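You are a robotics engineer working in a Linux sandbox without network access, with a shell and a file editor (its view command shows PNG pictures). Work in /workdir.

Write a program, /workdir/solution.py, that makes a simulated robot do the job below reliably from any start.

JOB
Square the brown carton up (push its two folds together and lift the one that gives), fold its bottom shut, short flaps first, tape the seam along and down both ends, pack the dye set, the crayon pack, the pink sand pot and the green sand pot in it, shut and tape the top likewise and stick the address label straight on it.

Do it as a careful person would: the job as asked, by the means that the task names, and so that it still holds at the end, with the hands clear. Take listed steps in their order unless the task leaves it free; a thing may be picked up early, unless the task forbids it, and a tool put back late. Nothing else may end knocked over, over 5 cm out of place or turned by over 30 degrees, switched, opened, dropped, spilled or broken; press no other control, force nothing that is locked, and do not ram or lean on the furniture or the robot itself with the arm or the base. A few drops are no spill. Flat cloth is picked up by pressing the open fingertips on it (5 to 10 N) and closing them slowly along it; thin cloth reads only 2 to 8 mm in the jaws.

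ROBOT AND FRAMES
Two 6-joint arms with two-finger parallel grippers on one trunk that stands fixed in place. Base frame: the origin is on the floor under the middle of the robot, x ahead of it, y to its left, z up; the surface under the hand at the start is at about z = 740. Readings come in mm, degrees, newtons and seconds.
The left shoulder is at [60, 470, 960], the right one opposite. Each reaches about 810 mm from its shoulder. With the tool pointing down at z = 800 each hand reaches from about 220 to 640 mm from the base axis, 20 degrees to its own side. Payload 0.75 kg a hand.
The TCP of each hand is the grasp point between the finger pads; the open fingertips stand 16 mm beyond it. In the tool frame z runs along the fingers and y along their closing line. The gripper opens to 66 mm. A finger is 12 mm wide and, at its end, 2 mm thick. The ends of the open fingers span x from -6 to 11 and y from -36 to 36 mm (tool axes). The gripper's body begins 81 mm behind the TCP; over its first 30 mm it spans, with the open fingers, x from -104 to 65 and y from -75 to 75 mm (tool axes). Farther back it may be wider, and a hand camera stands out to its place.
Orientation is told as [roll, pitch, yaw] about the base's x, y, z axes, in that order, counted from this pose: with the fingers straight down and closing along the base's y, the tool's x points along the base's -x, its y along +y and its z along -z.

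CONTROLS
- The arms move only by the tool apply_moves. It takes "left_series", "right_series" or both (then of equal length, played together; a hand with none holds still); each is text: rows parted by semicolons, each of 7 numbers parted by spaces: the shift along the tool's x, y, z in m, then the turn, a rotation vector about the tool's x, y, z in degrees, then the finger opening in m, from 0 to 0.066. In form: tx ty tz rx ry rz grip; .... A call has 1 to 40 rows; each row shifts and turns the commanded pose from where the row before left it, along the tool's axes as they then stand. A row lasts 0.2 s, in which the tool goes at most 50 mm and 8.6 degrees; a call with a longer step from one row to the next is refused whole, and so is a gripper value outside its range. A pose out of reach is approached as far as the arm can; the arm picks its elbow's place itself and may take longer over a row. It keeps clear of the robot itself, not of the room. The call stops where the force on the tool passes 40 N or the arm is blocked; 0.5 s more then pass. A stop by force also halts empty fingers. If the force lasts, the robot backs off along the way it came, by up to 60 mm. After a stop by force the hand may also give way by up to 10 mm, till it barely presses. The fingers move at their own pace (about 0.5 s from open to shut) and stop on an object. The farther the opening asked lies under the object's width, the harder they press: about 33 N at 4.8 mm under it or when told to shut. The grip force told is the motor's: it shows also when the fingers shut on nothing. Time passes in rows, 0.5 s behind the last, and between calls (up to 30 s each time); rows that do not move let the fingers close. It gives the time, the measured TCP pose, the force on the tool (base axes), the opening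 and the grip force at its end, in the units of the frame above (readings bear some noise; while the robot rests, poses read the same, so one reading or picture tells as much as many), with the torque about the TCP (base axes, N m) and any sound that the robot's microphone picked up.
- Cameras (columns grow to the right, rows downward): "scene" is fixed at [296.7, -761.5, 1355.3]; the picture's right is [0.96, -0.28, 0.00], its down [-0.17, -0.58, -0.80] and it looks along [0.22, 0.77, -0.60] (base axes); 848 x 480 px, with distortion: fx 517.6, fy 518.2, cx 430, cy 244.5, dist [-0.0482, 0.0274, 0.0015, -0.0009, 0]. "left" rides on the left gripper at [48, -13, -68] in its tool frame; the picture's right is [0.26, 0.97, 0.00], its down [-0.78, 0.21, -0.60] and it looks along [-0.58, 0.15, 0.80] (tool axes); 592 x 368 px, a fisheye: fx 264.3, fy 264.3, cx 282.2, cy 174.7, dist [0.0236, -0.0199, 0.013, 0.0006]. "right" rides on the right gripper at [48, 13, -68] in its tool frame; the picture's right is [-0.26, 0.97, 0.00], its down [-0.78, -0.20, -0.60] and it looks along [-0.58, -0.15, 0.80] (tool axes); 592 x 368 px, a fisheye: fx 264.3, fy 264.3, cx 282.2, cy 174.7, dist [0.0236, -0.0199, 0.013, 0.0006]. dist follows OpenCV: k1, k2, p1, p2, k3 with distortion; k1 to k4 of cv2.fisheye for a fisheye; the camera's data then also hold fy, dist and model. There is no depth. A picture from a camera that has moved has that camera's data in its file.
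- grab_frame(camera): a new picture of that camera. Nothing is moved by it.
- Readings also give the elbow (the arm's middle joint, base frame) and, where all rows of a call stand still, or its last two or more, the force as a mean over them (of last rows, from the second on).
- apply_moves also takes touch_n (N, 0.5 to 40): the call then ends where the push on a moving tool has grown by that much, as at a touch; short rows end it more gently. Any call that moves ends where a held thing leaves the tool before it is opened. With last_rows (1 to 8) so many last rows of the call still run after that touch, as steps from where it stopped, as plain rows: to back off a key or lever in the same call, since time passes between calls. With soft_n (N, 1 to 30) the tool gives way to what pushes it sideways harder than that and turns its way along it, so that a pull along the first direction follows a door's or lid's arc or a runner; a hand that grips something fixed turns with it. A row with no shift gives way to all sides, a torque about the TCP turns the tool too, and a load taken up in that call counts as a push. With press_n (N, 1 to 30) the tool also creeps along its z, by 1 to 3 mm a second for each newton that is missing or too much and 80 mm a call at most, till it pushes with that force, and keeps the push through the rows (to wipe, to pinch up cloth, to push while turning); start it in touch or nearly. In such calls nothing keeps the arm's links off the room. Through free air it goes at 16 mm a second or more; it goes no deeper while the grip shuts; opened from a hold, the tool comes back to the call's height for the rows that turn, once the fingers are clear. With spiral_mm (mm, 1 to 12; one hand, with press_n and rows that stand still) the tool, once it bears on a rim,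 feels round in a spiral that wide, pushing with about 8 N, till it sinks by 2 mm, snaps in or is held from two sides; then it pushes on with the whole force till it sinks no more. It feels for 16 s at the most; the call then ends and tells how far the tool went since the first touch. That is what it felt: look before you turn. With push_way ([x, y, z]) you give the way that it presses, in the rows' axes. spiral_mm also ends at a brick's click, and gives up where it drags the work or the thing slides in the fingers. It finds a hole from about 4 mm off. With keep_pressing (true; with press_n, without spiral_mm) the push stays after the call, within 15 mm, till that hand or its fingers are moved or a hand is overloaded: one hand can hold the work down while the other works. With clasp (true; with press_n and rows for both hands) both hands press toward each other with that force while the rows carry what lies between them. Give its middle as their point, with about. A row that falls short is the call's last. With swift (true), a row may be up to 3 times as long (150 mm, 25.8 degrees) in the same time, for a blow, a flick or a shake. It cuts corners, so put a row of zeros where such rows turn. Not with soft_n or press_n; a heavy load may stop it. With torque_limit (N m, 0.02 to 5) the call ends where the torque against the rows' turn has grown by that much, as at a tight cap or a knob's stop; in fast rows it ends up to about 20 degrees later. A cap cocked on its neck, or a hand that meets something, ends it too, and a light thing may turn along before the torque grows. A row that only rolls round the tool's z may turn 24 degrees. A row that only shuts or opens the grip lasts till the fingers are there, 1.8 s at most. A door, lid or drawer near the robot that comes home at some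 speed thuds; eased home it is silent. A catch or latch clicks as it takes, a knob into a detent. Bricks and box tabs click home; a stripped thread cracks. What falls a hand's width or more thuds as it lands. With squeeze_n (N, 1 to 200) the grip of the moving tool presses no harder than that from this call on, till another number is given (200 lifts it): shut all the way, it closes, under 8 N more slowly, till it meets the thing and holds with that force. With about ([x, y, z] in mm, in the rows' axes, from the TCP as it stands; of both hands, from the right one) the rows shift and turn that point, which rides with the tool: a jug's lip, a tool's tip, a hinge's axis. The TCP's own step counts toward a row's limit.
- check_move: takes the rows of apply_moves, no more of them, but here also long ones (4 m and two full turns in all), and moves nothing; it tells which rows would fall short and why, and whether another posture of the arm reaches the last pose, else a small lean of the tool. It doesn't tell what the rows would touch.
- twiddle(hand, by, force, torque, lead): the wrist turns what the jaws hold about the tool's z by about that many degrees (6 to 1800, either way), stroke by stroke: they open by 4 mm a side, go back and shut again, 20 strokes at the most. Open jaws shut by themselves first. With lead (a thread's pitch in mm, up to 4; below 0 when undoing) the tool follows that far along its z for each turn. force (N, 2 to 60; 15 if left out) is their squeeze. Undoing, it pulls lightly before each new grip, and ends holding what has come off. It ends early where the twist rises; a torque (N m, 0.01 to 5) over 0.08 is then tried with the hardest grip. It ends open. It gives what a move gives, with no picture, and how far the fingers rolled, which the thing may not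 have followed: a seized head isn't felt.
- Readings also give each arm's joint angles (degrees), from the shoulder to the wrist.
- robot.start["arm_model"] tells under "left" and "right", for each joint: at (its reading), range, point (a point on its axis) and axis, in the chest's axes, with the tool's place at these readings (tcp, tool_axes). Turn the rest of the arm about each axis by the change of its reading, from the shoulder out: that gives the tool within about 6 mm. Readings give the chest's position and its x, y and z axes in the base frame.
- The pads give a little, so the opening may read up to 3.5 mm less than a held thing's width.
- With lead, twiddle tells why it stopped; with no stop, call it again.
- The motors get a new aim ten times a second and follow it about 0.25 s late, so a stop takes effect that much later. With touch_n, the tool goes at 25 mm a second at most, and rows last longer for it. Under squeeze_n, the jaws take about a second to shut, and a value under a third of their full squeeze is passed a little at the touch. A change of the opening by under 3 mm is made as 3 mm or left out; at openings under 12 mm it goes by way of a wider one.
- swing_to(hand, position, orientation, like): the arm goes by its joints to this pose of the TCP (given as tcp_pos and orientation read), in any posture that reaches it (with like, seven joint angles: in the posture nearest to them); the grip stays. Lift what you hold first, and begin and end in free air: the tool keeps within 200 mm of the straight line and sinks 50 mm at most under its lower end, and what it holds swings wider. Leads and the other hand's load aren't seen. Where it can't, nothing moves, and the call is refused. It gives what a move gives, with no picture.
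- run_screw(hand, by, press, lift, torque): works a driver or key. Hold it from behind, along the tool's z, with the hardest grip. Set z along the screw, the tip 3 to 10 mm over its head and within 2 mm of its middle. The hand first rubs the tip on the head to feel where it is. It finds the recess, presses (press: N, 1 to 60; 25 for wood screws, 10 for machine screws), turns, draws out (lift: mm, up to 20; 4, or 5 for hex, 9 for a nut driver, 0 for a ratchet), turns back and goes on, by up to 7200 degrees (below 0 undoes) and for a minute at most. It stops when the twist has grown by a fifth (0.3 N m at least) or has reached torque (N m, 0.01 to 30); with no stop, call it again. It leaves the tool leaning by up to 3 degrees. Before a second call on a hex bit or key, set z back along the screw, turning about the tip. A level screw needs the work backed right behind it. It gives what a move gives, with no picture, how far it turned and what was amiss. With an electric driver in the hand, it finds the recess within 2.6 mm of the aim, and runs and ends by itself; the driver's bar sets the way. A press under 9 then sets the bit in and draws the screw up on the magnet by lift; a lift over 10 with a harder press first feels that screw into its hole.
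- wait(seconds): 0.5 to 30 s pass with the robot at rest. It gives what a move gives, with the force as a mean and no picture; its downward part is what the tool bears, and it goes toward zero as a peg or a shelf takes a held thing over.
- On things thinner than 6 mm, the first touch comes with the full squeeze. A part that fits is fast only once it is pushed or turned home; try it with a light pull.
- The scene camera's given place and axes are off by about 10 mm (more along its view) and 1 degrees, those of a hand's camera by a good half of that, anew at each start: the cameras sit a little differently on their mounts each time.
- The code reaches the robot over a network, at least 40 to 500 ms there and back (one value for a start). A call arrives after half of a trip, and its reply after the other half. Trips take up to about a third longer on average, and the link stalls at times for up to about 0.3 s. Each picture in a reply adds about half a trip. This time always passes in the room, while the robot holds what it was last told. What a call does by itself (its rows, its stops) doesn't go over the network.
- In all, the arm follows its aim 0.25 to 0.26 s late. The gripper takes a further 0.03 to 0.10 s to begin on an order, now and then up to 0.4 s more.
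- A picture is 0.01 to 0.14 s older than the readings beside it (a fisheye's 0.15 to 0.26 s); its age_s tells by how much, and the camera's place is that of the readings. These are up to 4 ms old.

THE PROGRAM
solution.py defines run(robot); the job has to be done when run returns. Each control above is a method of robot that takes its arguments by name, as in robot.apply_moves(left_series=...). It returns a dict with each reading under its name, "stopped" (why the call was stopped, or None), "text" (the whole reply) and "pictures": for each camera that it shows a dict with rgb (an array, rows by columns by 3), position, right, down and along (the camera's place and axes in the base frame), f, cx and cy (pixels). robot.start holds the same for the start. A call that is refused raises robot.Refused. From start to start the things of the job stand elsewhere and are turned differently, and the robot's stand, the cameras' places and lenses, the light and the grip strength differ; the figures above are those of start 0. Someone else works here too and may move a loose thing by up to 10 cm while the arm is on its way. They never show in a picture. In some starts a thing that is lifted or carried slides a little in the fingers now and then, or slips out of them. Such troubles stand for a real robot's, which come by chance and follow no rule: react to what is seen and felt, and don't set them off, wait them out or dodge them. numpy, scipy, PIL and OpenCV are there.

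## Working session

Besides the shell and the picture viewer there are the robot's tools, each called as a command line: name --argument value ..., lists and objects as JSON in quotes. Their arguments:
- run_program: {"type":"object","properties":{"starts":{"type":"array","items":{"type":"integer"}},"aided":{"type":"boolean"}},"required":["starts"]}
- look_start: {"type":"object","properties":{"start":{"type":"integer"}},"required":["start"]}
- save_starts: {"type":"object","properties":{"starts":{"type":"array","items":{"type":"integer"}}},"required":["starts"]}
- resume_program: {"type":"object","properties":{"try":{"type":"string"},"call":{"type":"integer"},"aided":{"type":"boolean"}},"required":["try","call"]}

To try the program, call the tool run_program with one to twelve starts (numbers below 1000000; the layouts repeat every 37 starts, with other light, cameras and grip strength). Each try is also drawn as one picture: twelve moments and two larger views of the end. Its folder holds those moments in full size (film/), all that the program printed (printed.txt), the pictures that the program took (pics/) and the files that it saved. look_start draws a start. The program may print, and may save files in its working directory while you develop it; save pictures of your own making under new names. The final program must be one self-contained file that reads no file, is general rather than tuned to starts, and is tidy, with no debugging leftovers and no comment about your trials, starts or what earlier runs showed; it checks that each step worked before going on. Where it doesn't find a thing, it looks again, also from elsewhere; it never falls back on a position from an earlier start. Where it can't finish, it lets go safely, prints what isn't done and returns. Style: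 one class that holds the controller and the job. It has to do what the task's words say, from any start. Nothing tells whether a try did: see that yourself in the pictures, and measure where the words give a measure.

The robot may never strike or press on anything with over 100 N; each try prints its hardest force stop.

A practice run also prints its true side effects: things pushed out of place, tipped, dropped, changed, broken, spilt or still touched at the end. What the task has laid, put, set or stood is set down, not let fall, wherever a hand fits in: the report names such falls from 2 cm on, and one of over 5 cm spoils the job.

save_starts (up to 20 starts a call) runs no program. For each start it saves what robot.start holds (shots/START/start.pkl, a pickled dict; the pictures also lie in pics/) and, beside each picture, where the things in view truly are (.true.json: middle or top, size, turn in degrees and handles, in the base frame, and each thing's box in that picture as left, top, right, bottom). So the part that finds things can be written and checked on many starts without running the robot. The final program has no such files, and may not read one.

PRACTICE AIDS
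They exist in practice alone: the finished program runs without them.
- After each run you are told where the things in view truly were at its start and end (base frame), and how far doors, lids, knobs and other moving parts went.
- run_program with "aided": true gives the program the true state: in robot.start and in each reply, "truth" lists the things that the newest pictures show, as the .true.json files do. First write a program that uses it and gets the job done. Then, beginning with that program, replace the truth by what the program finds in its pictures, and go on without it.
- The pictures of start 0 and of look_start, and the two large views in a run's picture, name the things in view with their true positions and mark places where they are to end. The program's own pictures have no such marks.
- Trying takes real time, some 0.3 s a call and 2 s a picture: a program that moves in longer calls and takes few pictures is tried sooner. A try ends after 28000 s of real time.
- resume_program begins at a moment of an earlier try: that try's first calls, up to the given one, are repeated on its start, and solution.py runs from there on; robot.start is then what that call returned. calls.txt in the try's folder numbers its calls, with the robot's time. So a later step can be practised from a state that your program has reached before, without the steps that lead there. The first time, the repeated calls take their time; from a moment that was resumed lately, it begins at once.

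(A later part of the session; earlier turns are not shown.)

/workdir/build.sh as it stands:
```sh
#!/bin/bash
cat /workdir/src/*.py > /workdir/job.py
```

```bash
cd /workdir && cat src/i_pack.py
```

```text
    # ------------------------------------------------------------------ the goods

    def clasp(self, off, z, tilt, roll, push=0):
        """The waypoints of both hands, with their open fingers at the carton's end walls."""
        return [goal(self.middle - (LONG + off) * way + z * Z,
                     turn(tilt * np.cross(Z, way)) @ turn((roll - 15) * self.a) @ frame(way, Z), 66, push * way) for way in (self.a, -self.a)]

    def lift_carton(self):
        both = self.clasp
        self.find_carton("bottom")
        self.fly(*both(45, 900, 35, 0), over=960)
        self.move(*both(15, CLASPED, 12, 0), step=15)
        self.settle(*HANDS, tolerance=2.5)
        self.move(*zip(both(2, CLASPED, 12, 0, 2), both(2, CLASPED, 12, 0, 9)), step=5, hold=1)
        self.move(*both(2, CLASPED + 30, 8, 0, 9), step=10, spin=3)
        self.set_carton(self.middle, SEAM)
        self.move(*both(2, 925, 0, 0, 9), step=10, spin=3)
        self.check(max(map(self.lack, HANDS)) < 20, "the carton isn't between the hands")

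    def turn_over(self, middle):
        """Rolls the clasped carton over in the air and sets it on its taped bottom at middle."""
        def set_down():
            self.move(*zip(both(2, 925, 0, 180, 9), both(2, end + 50, 4, 180, 9), both(2, end + 12, 10, 180, 9)), step=12, spin=3)
            self.move(*zip(both(2, end - 1, 12, 180, 9), both(2, end - 1, 12, 180, 3), both(18, end + 3, 15, 180)), step=5)

        both, end = self.clasp, RIM["bottom"] + TABLE - CLASPED
        self.move(*zip(*[both(2, 925, 0, roll, 9) for roll in range(30, 181, 30)]), spin=5)
        self.set_carton(middle, SEAM)
        self.attempt(set_down)
        self.move(*zip(both(25, end + 50, 24, 180), both(60, 930, 40, 180)))

    def others(self, *names):
        return [thing for name, thing in self.things.items() if name not in names]

    def outline(self, u, height, margin):
        """The block that the carton takes up, shifted along its seam."""
        return block(self.spot(u, 0, TABLE), self.yaw, (2 * (LONG + margin), 2 * (WIDE + margin), height - TABLE))

    def overhung(self, name):
        """What stands round a thing, with the free room under the label's overhanging end."""
        label = self.things["label"]
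        return self.others(name, "label") + [block(label["p"] + 55 * Z, label["yaw"], (*label["dims"][:2], 20))]

    def grip_on(self, name, thing, grip, lift=0):
        """A waypoint with the open fingers round a thing's upper sides.

        The grip tells which way the hand leans from the thing's own, by how much, how far ahead of its middle, how much aside,
        and how far it draws back before it rises.
        """
        angle, tilt, shift, roll, draw = grip
        way, height = heading(thing["yaw"] + angle), max(thing["dims"][2] - (19 if "pot" in name else 17), 8.5)
        return goal(thing["p"] + (shift - draw * (lift > 0)) * way + (height + lift) * Z, turn(roll * way) @ lean(way, tilt), 66)

    def best_grip(self, name, thing, obstacles, *choices):
        """The ease, the hand and the grip of the best way to take a thing, among the given tilts, shifts, rolls and draws."""
        def worth(hand, angle, tilt, shift, roll, draw):
            if tipped or gap(rim - draw * heading(thing["yaw"] + angle), [self.things["label"]]) < 0:
                return -99
            ease = self.ease(hand, obstacles, *[self.grip_on(name, thing, (angle, tilt, shift, roll, draw), lift) for lift in (0, 65)])
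            return ease - (abs(tilt - 20) + 2 * abs(shift) * (len(choices[1]) > 1) + 8 * abs(roll) + draw) / 20 - 3 * (hand == "right")

        tipped = thing["dims"][2] > GOODS[name][2]
        rim = thing["p"] + drum(0, 0, 25, 0, 1) if "pot" in name else corners(thing, 5)
        return max((worth(hand, *grip), hand, grip)
                   for hand, grip in product(HANDS, product(range(0, 360, 20 if "pot" in name else 180), *choices)))

    def packing_grip(self, name, thing):
        gone = list(STOWED)[:list(STOWED).index(name) + 1]
        return self.best_grip(name, thing, self.others(*gone) + [self.open_carton], STOWED[name][4:5], STOWED[name][5:], (0,), (0,))

    def parking_grip(self, name, thing):
        more = [(0,), (0,)] if "pot" in name else [(-36, -20, 0, 20, 36), (-14, 0, 14)]
        best = self.best_grip(name, thing, self.others(name), (8, 18, 28, 40), *more, (0,))
        if gap(corners(thing, 5), [self.things["label"]]) < 12:
            best = max(best, self.best_grip(name, thing, self.overhung(name), (28, 40, 50), *more, (45,)))
        return best

    def holds(self, hand):
        return self.opening(hand) > 15 and self.state[hand]["grip"] == 0

    def check_grip(self, hand, name, thing):
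        """Looks whether a lifted thing sits in the fingers where it is meant to."""
        colour, _, lies = LOOKS[name]
        self.check(self.holds(hand), f"the {name} isn't in the fingers")
        way = np.cross(self.state[hand]["R"][:, 1], Z)
        (shift,), share, _ = self.fit([self.look(hand)], colour, lambda shift: [
            thing["p"] + shift * way + part @ turn(thing["yaw"] * Z).T for part in lies[FLAT]], (0,), (3,), 1)
        self.check(abs(shift) < 12 and share > -.2, f"the {name} sits badly in the fingers")

    def bring(self, hand, end, over):
        """Carries what a hand holds to a waypoint at which it stands."""
        self.check(self.holds(hand), "the thing isn't in the fingers")
        self.fly(**{hand: self.raised(hand, goal(end["p"], end["R"]), over)}, over=over, step=25)
        self.go(hand, goal(end["p"] + 30 * Z), step=20)
        self.check(self.holds(hand), "the thing isn't in the fingers")
        self.set_down(hand, end["p"])

    def transfer(self, name, hand, grip, end):
        """Takes a thing up and lets go of it at the waypoint end. Tells whether it got there; if not, finds it anew."""
        def pose(thing, lift=65, back=0):
            lying = {**thing, "yaw": yaw + ("pot" not in name) * wrap(thing["yaw"] - yaw, 180)}
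            return self.grip_on(name, lying, grip - vec(0, 0, back, 0, 0), lift)

        def carry():
            self.go(hand, pose(found), pose(found, 5), pose(found, 0), step=10)
            self.check(self.lack(hand) < 10, f"the fingers don't get round the {name}")
            self.ease_off(hand)
            self.go(hand, goal(grip=0), hold=1)
            self.go(hand, *[goal(pose(found, lift)["p"]) for lift in (12, 60)], step=12, hold=2)
            self.check_grip(hand, name, {**found, "p": found["p"] + self.want(hand) - pose(found, 0)["p"]})
            self.bring(hand, end, over)

        yaw, over = self.things[name]["yaw"], 943 if "carton" in self.things else 865
        behind = next((back for back in (55, 30) if "pot" not in name
                       and self.ease(hand, self.others(name), pose(self.things[name], 65, back)) > -3), 0)
        found = self.hover(hand, name, lambda thing: pose(thing, 65, behind), 950)
        if not found:
            return False
        there = self.attempt(carry)
        if not there and self.holds(hand):
            self.attempt(lambda: self.bring(hand, pose(found, .5), over))
        elif "carton" in self.things:
            there = gap(vec(self.want(hand) * (1, 1, 0) + TABLE * Z), [self.things["carton"]]) < -20 or there
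        self.go(hand, goal(grip=62), hold=1)
        self.go(hand, self.raised(hand, self.state[hand], over), step=20)
        if not there:
            self.search(hand, name)
        return there

    def park(self, name, zones):
        """Moves a thing to a free place outside the zones, from which it can be packed. The right hand only passes it on to the left."""
        def handy(place):
            ease, taker, _ = (self.packing_grip if hand == "left" else self.parking_grip)(name, place)
            return ease - 8 * (taker == "right" == hand)

        ease, hand, grip = self.parking_grip(name, self.things[name])
        self.check(ease > -20, f"no hand gets at the {name}")
        others, found, best = self.others(name), [], (-np.inf, 0, None)
        for x, y, swing in product(np.arange(max(self.edges[0] + 45, 255), 690, 20), np.arange(self.edges[1] - 42, -20, -20), (0, -40, 40)):
            place = block(vec(x, y, TABLE), bearing(vec(x, y, 0) - MIRROR[hand] * SHOULDER) + swing - grip[0], GOODS[name])
            points = corners(place, 3)
            room = min(gap(points, others) - 18, gap(points, zones if hand == "left" else zones[:1]) - 8,
                       self.edges[1] - points[:, 1].max(), points[:, 0].min() - self.edges[0])
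            far = size((place["p"] - MIRROR["left"] * SHOULDER)[:2]) - (330 if "pot" in name else 460)
            if room > 0:
                found.append((min(room, 14) - abs(far) / 20 - abs(swing) / 20, len(found), place))
        for _, i, place in sorted(found)[::-1]:
            ease = self.ease(hand, others, self.grip_on(name, place, grip), self.grip_on(name, place, grip, 65))
            best = max(best, (min(max(ease, 1), handy(place)) if ease > -4 else ease, i, place))
            if best[0] > 8:
                break
        self.check(best[0] > 0, f"there is no room for the {name}")
        if self.transfer(name, hand, grip, self.grip_on(name, best[2], grip)):
            self.things[name] = best[2]

    def tug(self, name):
        """Slides a thing that no hand gets round into the open, under the shut fingertips. One that stands on edge is laid flat so."""
        def on(shift, end, angle, tilt, t, lift):
            R = lean(heading(angle), tilt)
            return goal(thing["p"] + end * heading(thing["yaw"]) + t * shift + (thing["dims"][2] - 3) * Z + lift * R[:, 2] / R[2, 2], R, 0)

        thing, others, found = self.things[name], self.overhung(name), []
        swings = (-110, -90, -70, 70, 90, 110) if thing["dims"][2] > GOODS[name][2] else range(0, 360, 30)
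        ends = (0,) if thing["dims"][0] < 60 else (-30, 0, 30)
        for shift in (70 * heading(thing["yaw"] + swing) for swing in swings):
            way = np.vstack([corners(thing, 4) + t * shift for t in (.3, .6, 1)])
            ease, hand, *hold = max((self.ease(hand, others, *[on(shift, *hold, *at) for at in ((0, 60), (0, 0), (1, 0))])
                                     - (abs(hold[0]) + hold[2]) / 20, hand, *hold)
                                    for hand, *hold in product(HANDS, ends, range(0, 360, 20), (20, 40)))
            room = min(gap(way, others), self.edges[1] - way[:, 1].max(), way[:, 0].min() - self.edges[0], 15)
            after = self.parking_grip(name, block(thing["p"] + shift, thing["yaw"], GOODS[name]))[0]
            found.append((min(ease, 2 * room) + after / 5, len(found), shift, hand, *hold))
        worth, _, shift, hand, *hold = max(found)
        self.check(worth > -25, f"the {name} is out of reach")
        self.slide([hand], lambda _, t, lift: on(shift, *hold, t, lift))
        self.search(hand, name)

    def clear(self, names, zones):
        """Parks the first of some things that allows it; if none does, slides one to where it may."""
        self.check(any(self.attempt(lambda: self.park(name, zones)) for name in names)
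                   or any(self.attempt(lambda: self.tug(name)) for name in names), "there is no room to work")

    def stowed(self, name):
        """The waypoint at which a thing is let go in the carton, clear of the short flaps' sweep."""
        u, v, base, way, tilt, shift = STOWED[name]
        place = block(self.spot(u, v, TABLE + base), self.yaw, GOODS[name])
        return {**self.grip_on(name, place, (90 * way, tilt, shift, 0, 0)), "R": turn(-u / 4 * self.f) @ lean(way * self.f, tilt)}

    def find_open(self):
        self.find_carton("open")
        self.things["carton"] = self.open_carton = self.outline(0, RIM["open"], 5)

    def pack(self, name):
        """Puts a thing in its place in the carton, by way of a handier place if it needs one."""
        for _ in range(16):
            ease, hand, grip = self.packing_grip(name, self.things[name])
            if ease < -3:
                self.clear([name], [self.open_carton])
            elif self.transfer(name, hand, grip, self.stowed(name)):
                del self.things[name]
                return
            else:
                self.find_open()
        raise RuntimeError(f"the {name} isn't in the carton")

    def shove(self, hand, distance):
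        """Pushes the packed carton along its seam, away from a hand, with its open fingers."""
        way = self.away(hand)
        p = self.spot(0, 0, 800) - (LONG + 5) * way
        self.fly(**{hand: goal(p - 25 * way + 125 * Z, lean(way, 28), 66)}, over=930)
        self.go(hand, goal(p - 20 * way), step=20)
        self.go(hand, goal(p), goal(p + distance * way, push=2 * way), step=8)
        self.go(hand, goal(p + (distance - 25) * way, push=O), goal(p + (distance - 30) * way + 130 * Z), step=20)
        self.set_carton(self.middle + distance * way, self.yaw)

    # ------------------------------------------------------------------ the label

    def edgewise(self, p, way, dip, side, slew, grip):
        """A waypoint with one finger over the other, on a plane that dips toward way, and slewed in that plane."""
        return goal(p, frame(cos(dip) * way - sin(dip) * Z, side * np.cross(Z, way)) @ turn(slew * Y), grip)

    def peel(self, label, dip, *hold):
        """The waypoints by which a finger scoops up the label's overhanging end till the other meets it, and peels it off."""
        way = heading(label["yaw"] + 90)
        crease = label["p"] + 75 * Z - 19 * way
        ahead, up = cos(dip) * way - sin(dip) * Z, sin(dip) * way + cos(dip) * Z
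        scoop = [(crease - 38 * (cos(t * dip) * way - sin(t * dip) * Z) + 21 * ahead + 17 * (1 - t) * up, 34 * (1 - t)) for t in np.linspace(0, 1, 4)]
        first, last = scoop[0][0] - 3 * Z, scoop[-1][0]
        path = [(first - 25 * way + 70 * Z, 34), (first - 25 * way, 34), (first, 34), *scoop[1:],
                (last - 20 * way + 20 * Z, 0), (last - 40 * way + 110 * Z, 0)]
        return [self.edgewise(p, way, dip, *hold, grip) for p, grip in path]

    def on_label(self, hand, back, up, hold=None, grip=0):
        """A waypoint over the label's place, back from the end that the hand lays first: its own, or that of the other hand."""
        way = self.away(hand)
        p = self.spot(0, -33, RIM["top"] + up) + (57 - back) * way
        return self.edgewise(p, way, 55, *hold, grip) if hold else goal(p, lean(-way, 42), 44)

    def label_ease(self, distance, hand, dip, *hold):
        """How well a hand peels the label off, once it has pushed the carton away by a distance, and lays it."""
        path = self.peel(self.things["label"], dip, *hold)
        carton = self.outline(distance * self.away(hand) @ self.a, RIM["top"] + 3, 8)
        return min(self.ease(hand, self.others("label") + [carton], *path[:3], path[-1]) + dip / 10,
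                   self.ease(hand, self.others(), *[self.on_label(hand, *at, hold) for at in ((38, 110), (84, 15), (170, 80))]) + 2,
                   self.ease(OTHER[hand], [], *[self.on_label(hand, *at) for at in ((19, 0), (104, 60))]) + 6,
                   8 * gap(corners(carton, 9), self.others()) + 64) - abs(hold[1]) / 8 - distance / 40 - 3 * (distance > 0)

    def take_label(self):
        """Peels the label off its feeder, with the carton pushed out of the way meanwhile if need be. Gives the hand and how it holds."""
        distance, hand, dip, *hold = how = max(product((0, 50, 100, 150), HANDS, (55, 48, 40, 32), (1, -1), range(-45, 46, 15)),
                                               key=lambda how: self.label_ease(*how))
        self.check(self.label_ease(*how) > -30, "no hand gets at the label")
        waiting = self.on_label(hand, 200, 150, hold)
        if distance:
            self.shove(hand, distance)
        self.check(any(self.hover(hand, "label", lambda label: self.peel(label, dip, *hold)[0], 960) for _ in range(2)),
                   "the label isn't on its feeder")
        path = self.peel(self.things["label"], dip, *hold)
        self.go(hand, path[1], step=15)
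        self.settle(hand)
        self.go(hand, path[2], step=5)
        self.go(hand, *path[3:6], step=3, hold=3)
        self.go(hand, *path[6:], step=8)
        if distance:
            self.fly(**{hand: waiting}, over=waiting["p"][2])
            self.shove(OTHER[hand], distance)
            self.find_carton("top", hands=[OTHER[hand]])
        return hand, hold

    def stick_label(self):
        """Lays the label along the front top flap, far end first; the other hand holds it down and presses it on."""
        def lay(back, up, grip=0):
            return self.on_label(hand, back, up, hold, grip)

        def press(back):
            self.go(other, goal(self.want(other) + 12 * Z, push=O), self.on_label(hand, back, 12), step=12)
            self.go(other, {**self.on_label(hand, back, 1), "push": -4 * Z}, goal(push=-9 * Z), step=4, hold=1)

        hand, hold = self.take_label()
        other = OTHER[hand]
        self.fly(**{hand: lay(38, 110), other: self.on_label(hand, -90, 80)}, over=RIM["top"] + 125)
        self.settle(hand)
        self.go(hand, lay(38, 80), lay(58, 52), lay(76, 30), lay(84, 15), step=6)
        self.go(other, self.on_label(hand, 10, 15), step=15)
        self.settle(other)
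        press(19)
        press(50)
        self.go(hand, lay(86, 15, 12), hold=2)
        self.go(hand, lay(102, 9, 12), lay(135, 12, 12), lay(170, 80, 12), step=5)
        for back in (70, 86, 104):
            press(back)
        self.go(other, goal(self.want(other) + 60 * Z, push=O), step=15)

    def label(self):
        """Sticks the label on and looks whether it sits straight; tries anew if it has stayed on its feeder."""
        def shape(u, v, yaw):
            return [self.spot(u, v, RIM["top"]) + box(-57, 57, -38, 38, 0, 1) @ turn((self.yaw + yaw) * Z).T]

        for _ in range(3):
            self.find_carton("top")
            if not self.attempt(self.stick_label):
                self.let_go()
            views = self.look_at(self.spot(0, 0, RIM["top"] - 40))
            (_, _, yaw), share, _ = self.fit(views, "white", shape, (0, -33, 0), (2, 2, 1))
            if share > .2:
                return self.check(abs(yaw) < 12, "the label isn't straight")
            self.check(self.locate(views, "label", 25), "the label is neither on the carton nor on its feeder")
        raise RuntimeError("the label doesn't come off its feeder")
```

```bash
cd /workdir && cat src/g_carton.py; cat t3.py; cat off.py; nproc
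```

```text
    # ------------------------------------------------------------------ the carton

    def set_carton(self, middle, yaw):
        self.middle, self.yaw = vec(*middle[:2], 0), yaw
        self.a, self.f = heading(yaw), heading(yaw + 90)

    def spot(self, u, v, z):
        return self.middle + u * self.a + v * self.f + z * Z

    def away(self, hand):
        return self.a if hand == "left" else -self.a

    def slide(self, hands, on):
        """Presses the fingertips on a thing and slides it; on(hand, t, lift) is a hand's waypoint at the share t of the way."""
        def pressed(hand, t, lift, push):
            return {**on(hand, t, lift), "push": -push * Z}

        self.fly(*[on(h, 0, 60) if h in hands else self.rest(h) for h in HANDS], over=950)
        self.move(**{h: [on(h, 0, 12), pressed(h, 0, 0, 3), pressed(h, 0, 0, 7)] for h in hands}, step=8, hold=1)
        lift = {h: max(self.force(h)[2] - 19, 0) / 4 for h in hands}
        self.move(**{h: [pressed(h, t, lift[h], 7) for t in np.linspace(0, 1, 5)] for h in hands}, step=10, spin=3, hold=2)
        self.move(**{h: [pressed(h, 1, 15, 0), on(h, 1, 80)] for h in hands}, step=15)

    def drag(self, flat, place):
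        """Slides the flat carton toward a place, with both hands if they reach it."""
        def on(hand, t, lift):
            swing, k = by * (t - .5), 1 if hand == "right" else -1
            p = flat["p"] + t * (place["p"] - flat["p"]) + k * spread * heading(swing - 90) + (10 + lift) * Z
            return goal(p, lean(heading(swing + 55 * k), 20), 66)

        hands, by = HANDS, np.clip(place["yaw"] - flat["yaw"], -45, 45)
        spread = 97 / max(abs(cos(flat["yaw"] + by / 2)), .65)
        if not all(self.reaches("left", g["p"], g["R"]) for g in (on("left", t, 0) for t in (0, .5, 1))):
            hands, spread = HANDS[1:], 0
        self.slide(hands, on)
        self.set_carton(place["p"] - 75 * heading(flat["yaw"] + by), flat["yaw"] + by)

    def square_up(self):
        """Pushes the folds together, lifts the right one and holds the walls up till their creases have set."""
        a, near, far = self.a, self.spot(-110, 0, TABLE), self.spot(260, 0, TABLE)
        self.fly(goal(near - 10 * a + 55 * Z, lean(a, 30), 66), goal(far + 12 * a + 55 * Z, lean(-a, 42), 66), over=880)
        for _ in range(3):
            self.move(goal(near - 8 * a + 16 * Z), goal(far + 10 * a + 18 * Z), step=12)
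            self.settle(*HANDS, tolerance=2.5)
            self.move(goal(near - 7 * a + Z), goal(far + 9 * a + 2 * Z), step=4)
            heights = vec(*(self.pose(h)[0][2] for h in HANDS))
            on_top = heights > TABLE + vec(9, 11)
            if not any(on_top):
                break
            near, far = near - 7 * on_top[0] * a, far + 7 * on_top[1] * a
        near[2], far[2] = heights
        self.check(not any(on_top), "the fingers aren't on the table beside the folds")
        self.state["right"]["way"] = np.zeros(6)
        self.move([goal(near - 4 * a, push=-10 * Z), goal(push=8 * a - 10 * Z), goal(push=14 * a - 10 * Z)],
                  [goal(far, push=-2 * Z), goal(push=-10 * a - 2 * Z), goal(push=-17 * a - 2 * Z)], step=4)

        def fold(angle, **more):
            return goal(far + 150 * ((cos(angle) - 1) * a + sin(angle) * Z) - 3 * a - 7 * Z, **more)

        force = min(self.utmost("right", -a), 25)
        self.go("right", goal(push=-force * a - 2 * Z), fold(12, push=-force * a), step=4)
        if self.lack("right") < 22:
            self.move([goal(push=12 * a - 10 * Z), goal(push=8 * a - 8 * Z)], [fold(20, push=-13 * a), fold(30, push=-8 * a)], step=8)
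            self.move(goal(push=6 * a - 3 * Z), [fold(40, push=-6 * a - 2 * Z), fold(50, push=-5 * a - 2 * Z)], step=10)
        gave = self.lack("right") < 15
        if gave:
            self.go("left", goal(near + 2 * a + 11 * Z, lean(a, 52), push=4 * a), spin=4)
            self.move(goal(near - 6 * a + 11 * Z), [fold(t) for t in np.linspace(58, 95, 5)], step=12)
            self.call("wait", seconds=10)
            self.go("right", *[fold(t, push=O) for t in np.linspace(87, 30, 6)], goal(fold(30)["p"] + 30 * a), step=15)
        else:
            self.go("right", fold(12), step=12)
        self.move([goal(near - 20 * a + 40 * Z, push=O), goal(near - 50 * a + 200 * Z, lean(a, 30))],
                  [goal(push=O), goal(fold(30)["p"] + 50 * a + 150 * Z)])
        self.check(gave, "the fold doesn't give")

    def stand_up(self, slant, middle, yaw):
        """Takes the open carton by its back bottom flap and stands it, bottom up, with its back wall where that will stay."""
        a, f, height = self.a, self.f, 5 + 150 * sin(slant)
        edge = self.spot(150 * cos(slant) - 50, -124, TABLE + height)

        def pitched(deg, swing=0):
            return turn(swing * Z) @ frame(cos(deg) * f - sin(deg) * Z, a) @ turn(-18 * Y)

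        first = next((deg for deg in (35, 42) if self.reaches("right", edge, pitched(deg))), 49)
        self.fly(right=goal(edge + 7 * f + 80 * Z, pitched(first), 66), over=edge[2] + 110)
        self.go("right", goal(edge + 7 * f + 14 * Z), goal(edge + 28 * f), step=14)
        start = edge + 34 * f + (first - 9) * Z
        self.go("right", goal(start, grip=0), step=8, hold=2)
        self.check(1 < self.opening("right") < 8, "the flap of the open carton isn't in the fingers")
        swing = yaw - self.yaw
        self.set_carton(middle, yaw)
        end, path = self.spot(-50, WIDE - 2, 0), []
        for t in np.linspace(.13, 1, 6):
            tip = 90 * t ** .7
            p = start + (end - start) * t
            p[2] = TABLE + 222 * sin(tip) + (start[2] - TABLE) * cos(tip) + 4
            path.append(goal(p, pitched(first + (90 - first) * t, swing * t)))
        self.go("right", *path, goal(end + 972 * Z), step=15, spin=4, hold=2)
        self.go("right", goal(grip=66), hold=2)
        self.go("right", goal(self.spot(10, WIDE - 2, 1018), lean(-self.a, 38)))

    def pinch(self, hand, u, v, rim, tilt, grip=50):
        """Holds a standing long flap, leaning to the hand's own side."""
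        p = self.spot(u, v * (WIDE - 2), rim + 45)
        for R in (turn(roll * self.a) @ lean(self.away(hand), tilt + more) for roll in (0, 10, 20) for more in (0, 5, 10, 15)):
            above = p - 60 * R[:, 2] / -R[2, 2]
            if self.reaches(hand, p, R) and self.reaches(hand, above, R):
                break
        self.fly(**{hand: goal(above, R, grip)}, over=rim + 105)
        self.go(hand, goal(p), step=20)
        self.go(hand, goal(grip=0), hold=1)
        self.check(1 < self.opening(hand) < 8, "a long flap isn't in the fingers")

    def unpinch(self, hand):
        self.go(hand, goal(grip=40, push=O), hold=1)
        ahead = self.state[hand]["R"][:, 2]
        self.go(hand, goal(self.want(hand) + 55 * ahead / ahead[2]))

    def carry(self, middle, yaw):
        """Slides the carton, which the right hand holds by a flap, to another place, and sets that flap upright."""
        swing, held = turn((yaw - self.yaw) * Z), self.want("right") - self.middle
        self.set_carton(middle, yaw)
        x, _, z = (swing @ self.state["right"]["R"]).T @ (np.eye(3) - np.outer(self.f, self.f))
        self.go("right", goal(middle + swing @ held, frame(z, x)), step=10, spin=3)

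    def on_flap(self, end, rim, angle, along=44, off=5, push=0, v=30):
        """A waypoint off the outside of the short flap at the left (-1) or right end, folded by an angle."""
        outside = cos(angle) * end * self.a + sin(angle) * Z
        p = self.spot(end * (110 - along * sin(angle)), v, rim - 7 + along * cos(angle))
        return goal(p + off * outside, push=-push * outside)

    def strain(self):
        """By how much the hands lack their places relative to each other."""
        return size(self.pose("left")[0] - self.want("left") - self.pose("right")[0] + self.want("right"))

    def lock_square(self, shift):
        """Carries the slanting walls against two fingers, which square them, and folds the first flap between the long ones."""
        def on(*numbers):
            return self.on_flap(-1, rim, *numbers, v=17)

        rim, a, angles = RIM["bottom"], heading(SEAM), (0, 20, 40, 60, 80, 102)
        self.pinch("right", 20, 1, rim, 30, 32)
        self.carry(self.station + shift * a, SEAM)
        self.set_carton(self.station, SEAM)
        self.fly(goal(on(0, 105, 36)["p"], lean(a, 50), 36), over=rim + 105)
        self.go("left", on(0, 60, 30), step=20)
        self.move(on(0, 60, 10, 2), goal(self.want("right") - shift * a, push=-3 * a), step=8)
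        for push in (4, 6, 8):
            self.move([on(t, 60 - t / 9, 3, push * (1 - t / 200)) for t in angles], [goal(push=-push * cos(t / 1.5) * a) for t in angles], step=7)
            self.call("wait", seconds=4)
            folded = self.pose("left")[0][2] - self.want("left")[2] < 17
            self.move([on(55, 54, 12), on(10, 110) if folded else on(0, 62, 15)], goal(push=O), step=20)
            if folded:
                self.slant = 88
                return
        raise RuntimeError("the walls don't come square")

    def fold_short(self, hand, rim):
        """Folds the short flap on the hand's side well past level and holds it there till its crease has set."""
        end = -1 if hand == "left" else 1
        R = lean(self.f, 10)
        self.fly(**{hand: goal(self.on_flap(end, rim, 0, 105, 36)["p"], R, 0)}, over=rim + 105)
        self.go(hand, self.on_flap(end, rim, 0, 58, 36), step=20)
        self.go(hand, *[self.on_flap(end, rim, t, max(44, 58 - t / 7), push=t / 30) for t in (0, 25, 55, 85, 115, 140, 158)], step=8)
        self.call("wait", seconds=9)
        self.check(self.lack(hand) < 24, "a short flap doesn't fold")
        self.go(hand, self.on_flap(end, rim, 130), self.on_flap(end, rim, 100), self.on_flap(end, rim, 60, 50, 15),
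                self.on_flap(end, rim, 20, 110), step=20)

    def fold_long(self, rim):
        """Folds both long flaps near their middles, each against the other hand's hold, till their creases have set."""
        def sweep(*stations):
            self.move([goal(push=-18 * Z - .8 * n * f) for _, _, n in stations],
                      [goal(front + d * f + z * Z, push=n * f - max(5 - n, 0) * Z) for d, z, n in stations], step=8)

        a, f = self.a, self.f
        back, front, held = self.spot(-36, 77, rim - 2), self.spot(32, -77, rim - 2), not self.creased
        if held:
            self.pinch("right", 29, -1, rim, 38)
            self.go("right", goal(push=2 * f - 6 * Z))
        self.fly(goal(back + 35 * f + 105 * Z, lean(a, 48), 0), over=rim + 105)
        self.go("left", goal(back + 32 * f + 55 * Z), step=20)
        self.go("left", *[goal(back - d * f + z * Z, push=-n * f - (5 - n) * Z)
                          for d, z, n in ((0, 54, 3), (22, 50, 5), (38, 36, 3), (45, 18, 1), (46, 3, 0))], step=8)
        self.check(self.wait_for(lambda: self.lack("left") < 20, 9), "the back flap doesn't fold")
        self.creased = True
        self.go("left", goal(back - 43 * f + 2 * Z, lean(a, 24)), goal(push=-18 * Z))
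        if held:
            self.unpinch("right")
        else:
            self.fly(right=goal(front - 35 * f + 98 * Z, lean(-a, 43)), over=rim + 105)
        self.go("right", goal(front - 35 * f + 98 * Z, grip=0), goal(front - 30 * f + 58 * Z), step=20)
        sweep((0, 58, 3), (25, 55, 5), (42, 44, 4))
        for push in (7, 10):
            if self.strain() > 16:
                sweep((44, 46, push), (46, 40, push))
                self.call("wait", seconds=2)
        sweep((53, 26, 2), (51, 3, 0))
        self.go("right", goal(push=-10 * Z))
        self.call("wait", seconds=6)
        self.check(self.lack("right") < 20 and self.strain() < 26, "the front flap doesn't fold")
        self.go("right", goal(self.want("right") + 60 * Z, push=O), goal(self.spot(100, -130, rim + 150)))
        self.go("left", goal(self.want("left") + 65 * Z, push=O), step=15)

    def hold_shut(self, rim):
        """Presses both long flaps down with the left hand's open fingers, one on each side of the seam."""
        p = self.spot(-80, 0, rim)
        self.fly(goal(p + 68 * Z, lean(self.a, 24), 66), over=rim + 60)
        self.settle("left")
        self.go("left", goal(p + 2 * Z, push=-8 * Z), goal(push=-16 * Z), step=10)
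        self.check(abs(self.pose("left")[0][2] - rim) < 12, "the long flaps aren't down")

    def fold_shorts(self, rim):
        self.pinch("left", -70, 1, rim, 45)
        if self.opening("right") < 8:
            self.unpinch("right")
        self.fold_short("right", rim)
        self.pinch("right", 62, 1, rim, 38)
        self.unpinch("left")
        self.fold_short("left", rim)
        self.unpinch("right")

    def shut(self, side):
        """Folds one side of the carton shut, short flaps first."""
        def shorts():
            if side == "bottom":
                self.lock_square(120)
            self.fold_shorts(RIM[side])

        self.persist(shorts, 5, self.find_standing if side == "bottom" else lambda: self.find_carton("open"))
        self.creased = False
        self.persist(lambda: self.fold_long(RIM[side]), 3, lambda: self.find_carton(side, 65))
import os,sys; os.environ['DRY']='1'
from sweep import *
def one(a):
    i,k=a; rg=np.random.default_rng(i*100+k)
    s=D(Mock(str(i))); s.W=set(); s.take_stock(); s.check=lambda g,t:(None if g or not('room' in t or 'no hand' in t) else Packer.check(s,g,t))
    s.edges=s.edges+rg.choice([-5,0,5],2)
    for n in GOODS: s.things[n]['p']=s.things[n]['p']+vec(*rg.uniform(-4,4,2),0)
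    if k:
        n=list(GOODS)[k%4]
        for _ in range(100):
            b={**s.things[n],'p':s.things[n]['p']+rg.uniform(30,100)*heading(rg.uniform(0,360))}; P=corners(b,4)
            if gap(P,s.others(n)+[s.flat])>15 and P[:,0].min()>s.edges[0]+5 and P[:,1].max()<s.edges[1]-5: s.things[n]=b; break
    s.pic=lambda c:0; s.transfer=lambda *a:True; s.fly=s.go=s.move=lambda *a,**k:None
    L=[]
    def slide(hands,on): L.append(on(hands[0],1,0)['p']-on(hands[0],0,0)['p'])
    def search(h,n): s.things[n]={**s.things[n],'p':s.things[n]['p']+L[-1]}; sys.stderr.write(f'{a} TUG {h} {n} {L[-1]}\n')
    s.slide,s.search=slide,search; o=io.StringIO(); r=''
    with contextlib.redirect_stdout(o):
        try:
            s.make_room(); s.set_carton(s.station-s.aside*heading(SEAM),SEAM); s.things['carton']=s.open_carton=s.outline(0,913,5); n1=o.getvalue().count('PARKED')
            for n in STOWED: s.pack(n)
        except Exception as e: r=repr(e)+' '+[l for l in ['']+o.getvalue().split('\n') if 'TROUBLE' in l or not l][-2 if o.getvalue().endswith('\n') else -1][:60]
    return a,r,o.getvalue().count('PARKED')
if __name__=='__main__':
    R=Pool(2).map(one,list(product(eval(sys.argv[1]),eval(sys.argv[2]))),1)
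    for a,r,n in R:
        if r: print(a,r,n)
    print(np.bincount([n for _,_,n in R]))
"""offline helpers: load a saved hand picture with the controller's state"""
import sys,glob; sys.path.insert(0,'/workdir')
from dev import *
def load(f):
    v,T,st,where,pose=pickle.load(open(f,'rb')); s=Packer.__new__(Packer); s.__dict__.update(st); s.T=T; s.where=where; s.rp=pose
    if hasattr(s,'yaw'): s.set_carton(s.middle,s.yaw)
    return s,v
def draw(s,v,im,parts,c=(0,255,255),k=1):
    o,A=s.camera(v)
    for P in parts:
        from scipy.spatial import ConvexHull
        L=unit(P-o); F=frame(L.mean(0),A[:,0]); Q=L@F; H=ConvexHull(Q[:,:2]/np.maximum(Q[:,2:],.02)).vertices
        E=np.vstack([np.linspace(P[a],P[b],12) for a,b in zip(H,np.roll(H,-1))]); cv2.polylines(im,[np.int32(k*pixels(v,(E-o)@A))],True,c,1)
def gunpose(s):
    from scipy.optimize import least_squares
    t=s.T['red tape gun']; G=vec(*t['centre']); hd=vec(*t['handles'][0])-G; R0=s.rp[1]@GUN_AXES
    f=lambda x:(lambda R:np.r_[R@vec(-93.4,-17,0)-hd,np.degrees(np.arccos(np.clip(R[2,2],-1,1)))-t['tilt'],np.hypot(*R[:2,0])*wrap(bearing(R[:,0])-t['yaw'])])(turn(x)@R0)
    return G,turn(least_squares(f,np.zeros(3)+.01).x)@R0
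def show(I,c):
    I=list(I); I+=[I[0]*0]*(-len(I)%c); cv2.imwrite('/workdir/v/a.png',np.vstack([np.hstack(I[k:k+c]) for k in range(0,len(I),c)]))
import json
def state(d,n):
    s=Packer.__new__(Packer); s.__dict__.update(pickle.loads(pickle.load(open(f'/workdir/runs/{d}/states.pkl','rb'))[n])); return s
def views_of(d,lo=1,hi=40):
    """hand pictures of a run as views, with the numbers of their calls"""
    S=pickle.load(open(f'/workdir/runs/{d}/states.pkl','rb')); out=[]
    C=[l for l in open(f'/workdir/runs/{d}/calls.txt')]
    for f in sorted(glob.glob(f'/workdir/runs/{d}/pics/*_left.json')+glob.glob(f'/workdir/runs/{d}/pics/*_right.json')):
        n=int(f.split('/')[-1][:3]); h=f.split('_')[-1][:-5]
        if not lo<=n<=hi: continue
        j=json.load(open(f)); best=None
        for k in range(max(1,n-25),n+1):
            if k not in S: continue
            r=pickle.loads(S[k])['reply']; q=np.delete(vec(*r[h+'_joint angles']),2); p,R=forward(h,q)[:2]; m=R.T@(vec(*j['position'])-p)
            A=np.column_stack([j[x] for x in('right','down','along')]); e=size(m-vec(48,-13 if h=='left' else 13,-84))+100*size(R.T@A[:,2]-vec(-.58,.15 if h=='left' else -.15,.8))
            if best is None or e<best[0]-1e-6: best=e,k,q,m,R.T@A
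        out.append(dict(j,rgb=cv2.imread(f[:-4]+'png')[...,::-1].copy(),hand=h,q=best[2],mount=best[3:],n=best[1],e=best[0]))
    return out
2
```

```bash
cd /workdir && cat dev.py devsol.py; cat plan.py | head -80; ls runs | tail -30
```

```text
"""dev wrapper round job.Packer: logging, truth, states"""
import sys,os,pickle,time,traceback,subprocess
sys.path.insert(0,'/workdir')
from job import *
import job
np.set_printoptions(precision=1,suppress=True,linewidth=200)
DRY=bool(os.environ.get('DRY'))
CAL9={'left':vec(1.11,.45,-.46,-2.86,-1.78,.58,2.4,3.07,-.39,.43,-.1,-.06),'right':vec(.39,.48,-.6,-1.98,-.66,2.39,9.97,1.57,-7.78,.44,-.07,.1)}
def cloud(h,st):
    p,R,e,w=forward(h,st['q']); P=np.vstack([fingers(st['grip']),BODY])@R.T+p
    return P,np.vstack([np.linspace(p-130*R[:,2],w,4),np.linspace(w,e,10)])
GP=np.vstack(GUN+[box(-42,135,-58,24,-29,-29)[:6]])-vec(-39,-17,-20)
TMAX=1750; STATES={}; T0=time.time()
def load_state(state):
    if isinstance(state,tuple): return pickle.loads(pickle.load(open(f'/workdir/runs/{state[0]}/states.pkl','rb'))[state[1]])
    return pickle.load(open(f'/workdir/st/{state}.pkl','rb'))
class D(Packer):
    verbose=1
    def __init__(s,robot,state=None):
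        if not DRY: sys.stdout=open('log.txt','w',buffering=1)
        s.n=0; s.T={}; s.last=''
        Packer.__init__(s,robot); s.note(robot.start)
        if state: s.__dict__.update(load_state(state)); s.__dict__.pop('verbose',0)
        if isinstance(state,tuple): s.n=state[1]
    def note(s,r):
        for t in r.get('truth',[]):
            n=t['name']
            if n=='sand pot':
                old=[k for k in s.T if k.startswith('sand pot')]; near=sorted((size(vec(*s.T[k]['centre'])-t['centre']),k) for k in old)
                n=near[0][1] if near and (near[0][0]<30 or len(old)>1) else 'sand pot %d'%len(old)
            s.T[n]=t
    def where(s):
        return next((f'{x.name}:{x.lineno}' for x in traceback.extract_stack()[::-1] if x.name not in('where','call','move','go','fly','plan','check','settle','sight_gun','gun_sits','show','raised','wrapper','look')),'')
    def plan(s,paths,*a,**k):
        S=Packer.plan(s,paths,*a,**k)
        if DRY:
            w=set(); n=len(next(iter(S.values())))
            for i in range(n):
                C={h:cloud(h,S[h][i] if h in S else s.state[h]) for h in HANDS}; d=lambda A,B:np.linalg.norm(A[:,None]-B[None],axis=2).min()
                g=min(d(C['left'][0],C['right'][0])-8,d(C['left'][0],C['right'][1])-40,d(C['left'][1],C['right'][0])-40,d(C['left'][1],C['right'][1])-75)
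                if g<15: w.add('HANDS NEAR %d'%(g//10*10))
                for h in S:
                    q=S[h][i]['q']; wr=forward(h,q)[3]
                    if q[2]<BENT-6: w.add(h+' STRETCHED')
                    if spare(q)<2: w.add(h+' LIMIT')
                    if abs(q[4])<10 and not (len(a)>2 and a[2] is not None): w.add(h+' SINGULAR')
                    if gap(C[h][0],[DECK])<15 or (wr[0]<212 and wr[2]<880): w.add(h+' DECK')
                    if C[h][0][20:,2].min()<745: w.add(h+' TABLE')
                    if h=='right' and s.lever[h].any() and not s.where().startswith(('take_gun','set_down','leave_gun')):
                        P=S[h][i]['p']+GP@(S[h][i]['R']@GUN_AXES).T
                        if P[:,2].min()<TABLE+22: w.add('GUN LOW %d'%((P[:,2].min()-TABLE)//5*5))
                        if gap(P,s.others())<30: w.add('GUN NEAR THING')
            if hasattr(s,'W'): s.W|={x+'@'+s.where().split(':')[0] for x in w}
            elif w or os.environ.get('Q'): print('  ',s.where(),n,*sorted(w),*[np.round(S[h][-1]['q']).astype(int) for h in S])
        return S
    def check(s,good,trouble):
        if not DRY: Packer.check(s,good,trouble)
    def call(s,name,**kw):
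        r=Packer.call(s,name,**kw); s.n+=1; s.note(r)
        if DRY: return r
        if s.reply['time_s']>TMAX: raise TimeoutError('time cap')
        STATES[s.n]=pickle.dumps({**{k:v for k,v in s.__dict__.items() if k not in('robot','views','reply')},'reply':{k:v for k,v in s.reply.items() if k not in('pictures','truth')}})
        if name in('apply_moves','wait'):
            if s.verbose or r['stopped']:
                print(f"[{s.n}|{s.reply['time_s']:.0f}] {s.where()}",*[s.show(h) for h in HANDS if h+'_series' in kw],(r['stopped'] or '')[:130]+s.roller(),r.get('heard',''),end=''); c=s.cartons(); print('' if c==s.last else ' | '+c); s.last=c
            x={k:r[k] for k in r if not k.startswith(('left','right','chest','stopped in')) and k not in('stopped','text','time_s','truth','pictures','stops so far','heard')}
            if x and name!='wait': print('     ',str(x)[:160])
        return r
    def show(s,h):
        p,R=s.pose(h); i=lambda v:','.join('%.0f'%x for x in v); return f"{h[0]} {i(p)} e {i(p-s.want(h))} g{s.opening(h):.0f} F{size(s.force(h)):.0f}"
    def cartons(s):
        o=[f"{''.join(w[0] for w in k.split()[2:])}{t['now']:.0f}" for k,t in s.T.items() if k.startswith('brown carton ') and 'now' in t and abs(t['now'])>3.5 and k[13:] not in('back wall','right wall')]
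        t=s.T.get('brown carton')
        if not t or 'brown carton back wall' not in s.T: return ''
        return '%.0f,%.0f,%.0f y%.0f t%.0f '%(*(vec(*t['centre'])+s.T['brown carton back wall']['centre'])/2,t['yaw'],t['tilt'])+' '.join(sorted(o))
    def save(s,name):
        if DRY: return
        pickle.dump({k:v for k,v in s.__dict__.items() if k not in('robot','views')},open(f'/workdir/st/{name}.pkl','wb')); print('SAVED',name,'call',s.n,os.getcwd())
    def pic(s,cam): return s.call('grab_frame',camera=cam)['pictures'][cam]
    def take_stock(s):
        if DRY:
            s.things,s.edges=pickle.load(open(f'/workdir/lay/{s.robot.arg}.pkl','rb')); s.things['tape gun']['lie']=FLAT; label,s.flat=s.things['label'],s.things.pop('flat carton')
            s.things['feeder']=block(label['p']+26*heading(label['yaw']+90),label['yaw'],(120,118,74)); return
        s.verbose=0; Packer.take_stock(s); s.verbose=1; pickle.dump(({**s.things,'flat carton':s.flat},s.edges),open('lay.pkl','wb')); print('EDGES',s.edges,'ERR',s.error)
    def choose_station(s):
        z=Packer.choose_station(s); s.zones=z; print('STATION',s.station,s.aside,s.landing); return z
    def choose_place(s,o):
        p=Packer.choose_place(s,o); f=s.flat; s.place=dict(p); print('PLACE',vec(*f['p'][:2],f['yaw']),'->',vec(*p['p'][:2],p['yaw'])); return p
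    def park(s,n,z):
        a=s.things[n]['p']; s.zones=z; Packer.park(s,n,z); print('PARKED',n,a[:2],s.things[n]['p'][:2])
    def go_on(s,first=0,last=99):
        for i,(n,f) in enumerate(s.steps()):
            if first<=i<=last:
                if not DRY: print('STEP',i,n,'call',s.n,'wall %.0f cpu %.0f'%(time.time()-T0,time.process_time()))
                f()
        s.let_go()
        if not DRY: print('END call',s.n)
    def tfind(s,name):
        if name=='flat carton':
            t=s.T['brown carton']; return block(vec(*t['centre'][:2],TABLE)+75*heading(t['yaw']),t['yaw'],SIZES[name])
        t=s.T[{'tape gun':'red tape gun','pink sand pot':'sand pot 0','green sand pot':'sand pot 1','label':'address label'}.get(name,name)]
        b=block(vec(*t['centre'][:2],TABLE),t['yaw'],SIZES[name])
        return b
    def find_carton(s,form,angle=0,hands=HANDS):
        if DRY:
            rg=np.random.default_rng(s.n+int(os.environ.get('SEED',0))*1000); J=float(os.environ.get('JIT',0))
            jit=J*rg.uniform(-1,1,4)*{'lying':(5,5,2,2),'standing':(22,22,14,4),'bottom':(12,12,8,0),'top':(12,12,8,0),'open':(12,12,5,0)}[form]
            s.fit=lambda v,c,sh,g,st:(vec(*g)+(jit if len(g)==4 else 0),1,1); s.look=lambda h:None
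            return Packer.find_carton(s,form,angle,hands)
        g=(*s.middle[:2],s.yaw); a=Packer.find_carton(s,form,angle,hands); t=s.T['brown carton']; b=vec(*s.T['brown carton back wall']['centre']); yaw=s.yaw+wrap(t['yaw']-s.yaw,180)
        c=vec(*t['centre']) if form=='lying' else b-76.75*heading(yaw+90) if form=='standing' else (b+t['centre'])/2
        s.gauge=(s.middle-c)*(1,1,0); print('   CARTON',form,'guess',vec(*g),'seen',vec(*s.middle[:2],s.yaw,a),'err',vec(*(s.middle-c)[:2],s.yaw-yaw),'share %.2f'%s.share,s.cartons())
        if form=='open': print('   GOODS',*[f"{k} {(vec(*g['centre'])-c)@heading(s.yaw):.0f},{(vec(*g['centre'])-c)@s.f:.0f},{g['centre'][2]-740:.0f} y{wrap(g['yaw']-s.yaw-90,180):.0f} t{g.get('tilt',0):.0f};" for k,g in s.T.items() if k.startswith(('sand pot','dye set','crayon pack')) and 'yaw' in g])
        return a
    def fit(s,*a):
        r=Packer.fit(s,*a); s.share=r[1]; s.best=r[0]; s.fits=getattr(s,'fits',[])[-4:]+['%d/%.2f'%(r[2]/100,r[1])]
        if a[1]=='white' and not a[3][0]: print('   LABEL ON',r)
        return r
    def locate(s,views,name,*a):
        if DRY: return s.things.setdefault(name,s.gun_home)
        b=Packer.locate(s,views,name,*a)
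        if b is None: print('   NOT SEEN',name,'%.2f'%s.share); return b
        try: t=min((s.tfind(n) for n in ([name] if 'pot' not in name else list(GOODS)[:2])),key=lambda t:size(t['p']-b['p'])); e=vec(*(b['p']-t['p'])[:2],0 if 'pot' in name else wrap(b['yaw']-t['yaw'],180))
        except KeyError: e=None
        print('   SEEN',name,vec(*b['p'][:2],b['yaw']),'err',e,*((b['lie'],'tilt',s.T.get('red tape gun',{}).get('tilt'),*s.fits) if name=='tape gun' and not a else ('%.2f'%s.share,))); return b
    def look(s,h):
        if DRY: return None
        v=Packer.look(s,h)
        if s.verbose: pickle.dump((v,s.T,{k:x for k,x in s.__dict__.items() if k in('error','things','state','middle','yaw','lever','grey','edges')},s.where(),s.pose('right')),open(f"{s.n:03d}_{h}.pkl",'wb'))
        return v
    def sight_gun(s):
        if DRY: s.lever['right']=GUN_AXES@(ROLLER+float(os.environ.get('JIT',0))*np.random.default_rng(s.n).choice([-13,23])*Z); return
        try: Packer.sight_gun(s)
        finally: print('   LEVER',GUN_AXES.T@s.lever['right'],'%.2f'%s.share,s.roller())
    def check_grip(s,h,n,t):
        if DRY: return
        s.check(s.holds(h),"not in the fingers")
        try: Packer.check_grip(s,h,n,t)
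        finally: print('   GRIP',n,s.best,'%.2f'%s.share)
    def holds(s,h): return s.state[h]['grip']==0 if DRY else Packer.holds(s,h)
    def attempt(s,f):
        try: f()
        except RuntimeError as t:
            if DRY and 'room for' not in str(t) and 'no hand' not in str(t): raise
            s.trouble=str(t); print('TROUBLE',s.n,str(t)[:100],[f"{x.name}:{x.lineno}" for x in traceback.extract_tb(t.__traceback__) if x.name not in('attempt','<lambda>','move','go','fly','check','halt','persist')][-2:])
            if not DRY: s.pic('scene')
            return False
        return True
    def roller(s):
        if DRY or 'red tape gun' not in s.T or not s.lever['right'].any(): return ''
        G,R=s.gunpose(GUN_AXES); r=G+R@vec(141,-50,0); p,T=s.pose('right'); t=s.T['brown carton']; a=heading(s.yaw+wrap(t['yaw']-s.yaw,180))
        d=r-(vec(*t['centre'])+s.T['brown carton back wall']['centre'])/2-49.75*Z
        return ' roller %.0f,%.0f,%.0f RO %.0f,%.0f,%.0f'%(d@a,d@np.cross(Z,a),d[2],*GUN_AXES.T@T.T@(r-p))
    def gunpose(s,Rtg):
        from scipy.optimize import least_squares
        t=s.T['red tape gun']; G=vec(*t['centre']); hd=vec(*t['handles'][0])-G; R0=s.pose('right')[1]@Rtg
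        def f(x):
            R=turn(x)@R0; return np.r_[R@vec(-93.4,-17,0)-hd,np.degrees(np.arccos(np.clip(R[2,2],-1,1)))-t['tilt'],np.hypot(*R[:2,0])*wrap(bearing(R[:,0])-t['yaw'])]
        return G,turn(least_squares(f,np.zeros(3)+.01).x)@R0
def guard(f,robot):
    if DRY: return f(robot)
    try: f(robot)
    except Exception as e:
        print('FAIL',repr(e),[f"{x.name}:{x.lineno}" for x in traceback.extract_tb(e.__traceback__)][1:6]); robot.grab_frame(camera='scene')
    pickle.dump(STATES,open('states.pkl','wb'))
import sys; sys.path.insert(0,'/workdir')
from dev import *
def run(robot): guard(lambda robot: D(robot).go_on(),robot)
"""plan.py last starts...: dry run of the job on stored layouts, with a drawing"""
import sys,os; sys.path.insert(0,'/workdir')
from sweep import *
import copy
def one(i):
    s=D(Mock(str(i))); s.W=set(); o=io.StringIO(); s.take_stock(); T0=copy.deepcopy({**s.things,'f':s.flat}); t=time.time()
    with contextlib.redirect_stdout(o):
        s.check=lambda g,t:g or ('room' in t or 'no hand' in t) and 1/0 if 0 else (None if g or not('room' in t or 'no hand' in t) else Packer.check(s,g,'   '+t[6:]))
        tr(s,s.make_room); T1=copy.deepcopy(s.things)
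        tr(s,lambda:s.go_on(2,int(sys.argv[1])))
    im=np.full((230,560,3),255,np.uint8); px=lambda P:np.int32(np.c_[(560-P[:,1])/2.4,(720-P[:,0])/2.4])
    def dr(b,c,t=1): cv2.polylines(im,[cv2.convexHull(px(corners(b)))],True,c,t)
    for b in getattr(s,'zones',[]): dr(b,(200,200,200))
    for b in T0.values(): dr(b,(255,0,0))
    for b in T1.values(): dr(b,(0,0,255))
    dr(s.place,(0,160,0)); cv2.polylines(im,[px(vec((720,s.edges[1]),s.edges,(s.edges[0],-780)))],False,0); cv2.putText(im,str(i),(5,15),0,.5,0)
    W=sorted(w for w in s.W if not w.startswith(('HANDS NEAR 10','HANDS NEAR 0@fold_long')))
    return f'{i} '+' '.join(l for l in o.getvalue().split('\n') if l.startswith(('STA','PLA')))+f" parks {o.getvalue().count('PARKED')} {time.time()-t:.0f}s "+'; '.join(W).replace('HANDS NEAR','HN'),im
if __name__=='__main__':
    R=Pool(2).map(one,[int(a) for a in sys.argv[2:]])
    for o,_ in R: print(o)
    I=[r[1] for r in R]; I+=[I[0]*0]*(-len(I)%3); cv2.imwrite('/workdir/v/a.png',np.vstack([np.hstack(I[k:k+3]) for k in range(0,len(I),3)]))
091_start256
092_start255
092_start260
092_start261
092_start262
092_start264
092_start265
092_start267
092_start268
092_start269
092_start272
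092_start273
092_start283
093_start261
094_start260
095_start261
096_start261
097_start261
098_start298
098_start311
098_start312
098_start313
098_start315
098_start316
098_start318
098_start319
098_start321
098_start323
098_start324
098_start326
```

```bash
cd /workdir && export OMP_NUM_THREADS=1 && bash build.sh; (time python3 t3.py "range(37)" "[0,1]") > v/t3.out 2>&1 &
cd /workdir; ls runs/098_start319 ; sed -n '360,395p' runs/098_start319/calls.txt | cut -c1-160; cat runs/098_start319/printed.txt | head -20; echo; cat runs/098_start326/printed.txt | head; tail -5 runs/098_start326/calls.txt | cut -c1-160; ls runs/098_start326/pics | tail -30 | tr '\n' ' '
```

```text
calls.txt
film
film.png
pics
printed.txt
solution.py
360 765.2 s apply_moves
361 767.3 s apply_moves
362 767.5 s grab_frame
363 769.1 s apply_moves
364 770.2 s apply_moves
365 772.8 s apply_moves
366 774.2 s apply_moves
367 776.6 s apply_moves
368 777.9 s apply_moves
369 778.8 s swing_to
370 783.1 s apply_moves
371 783.2 s grab_frame
372 784.2 s apply_moves
373 786.9 s apply_moves
374 787.0 s grab_frame
375 788.0 s apply_moves
376 790.7 s apply_moves
377 790.9 s grab_frame
378 791.8 s apply_moves
379 794.1 s apply_moves
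380 794.2 s grab_frame
381 795.6 s apply_moves
382 796.5 s swing_to
383 800.2 s apply_moves
384 800.4 s grab_frame
385 802.6 s apply_moves
386 805.7 s apply_moves
387 805.9 s grab_frame
388 806.1 s grab_frame
389 807.9 s apply_moves
390 811.6 s apply_moves
391 811.8 s grab_frame
392 815.3 s apply_moves
393 816.6 s apply_moves
394 818.7 s apply_moves
395 818.8 s grab_frame
That didn't work: stopped in row 4 (left hand): the held thing left the tool; the commanded pose is now the measured one
That didn't work: the crayon pack sits badly in the fingers
That didn't work: stopped in row 9 (left hand): the held thing left the tool; the commanded pose is now the measured one
That didn't work: the crayon pack sits badly in the fingers
That didn't work: the crayon pack isn't in the carton
Not done: packing, folding the top, taping the top, putting the tape gun back, sticking the label on

That didn't work: stopped in row 7 (right hand): the held thing left the tool; the commanded pose is now the measured one
That didn't work: no hand gets at the pink sand pot
That didn't work: the pink sand pot is out of reach
That didn't work: there is no room to work
Not done: making room, squaring the carton up, folding the bottom, taping the bottom, packing, folding the top, taping the top, putting the tape gun back, sticking the label on
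89 166.4 s apply_moves
90 167.8 s apply_moves
91 168.7 s apply_moves
92 169.6 s swing_to
93 172.2 s apply_moves
032_left.json 032_left.png 033_right.json 033_right.png 040_left.json 040_left.png 045_left.json 045_left.png 057_left.json 057_left.png 062_left.json 062_left.png 074_left.json 074_left.png 078_right.json 078_right.png 089_right.json 089_right.png 092_right.json 092_right.png 096_right.json 096_right.png 099_right.json 099_right.png 103_right.json 103_right.png 106_right.json 106_right.png 110_right.json 110_right.png 
```

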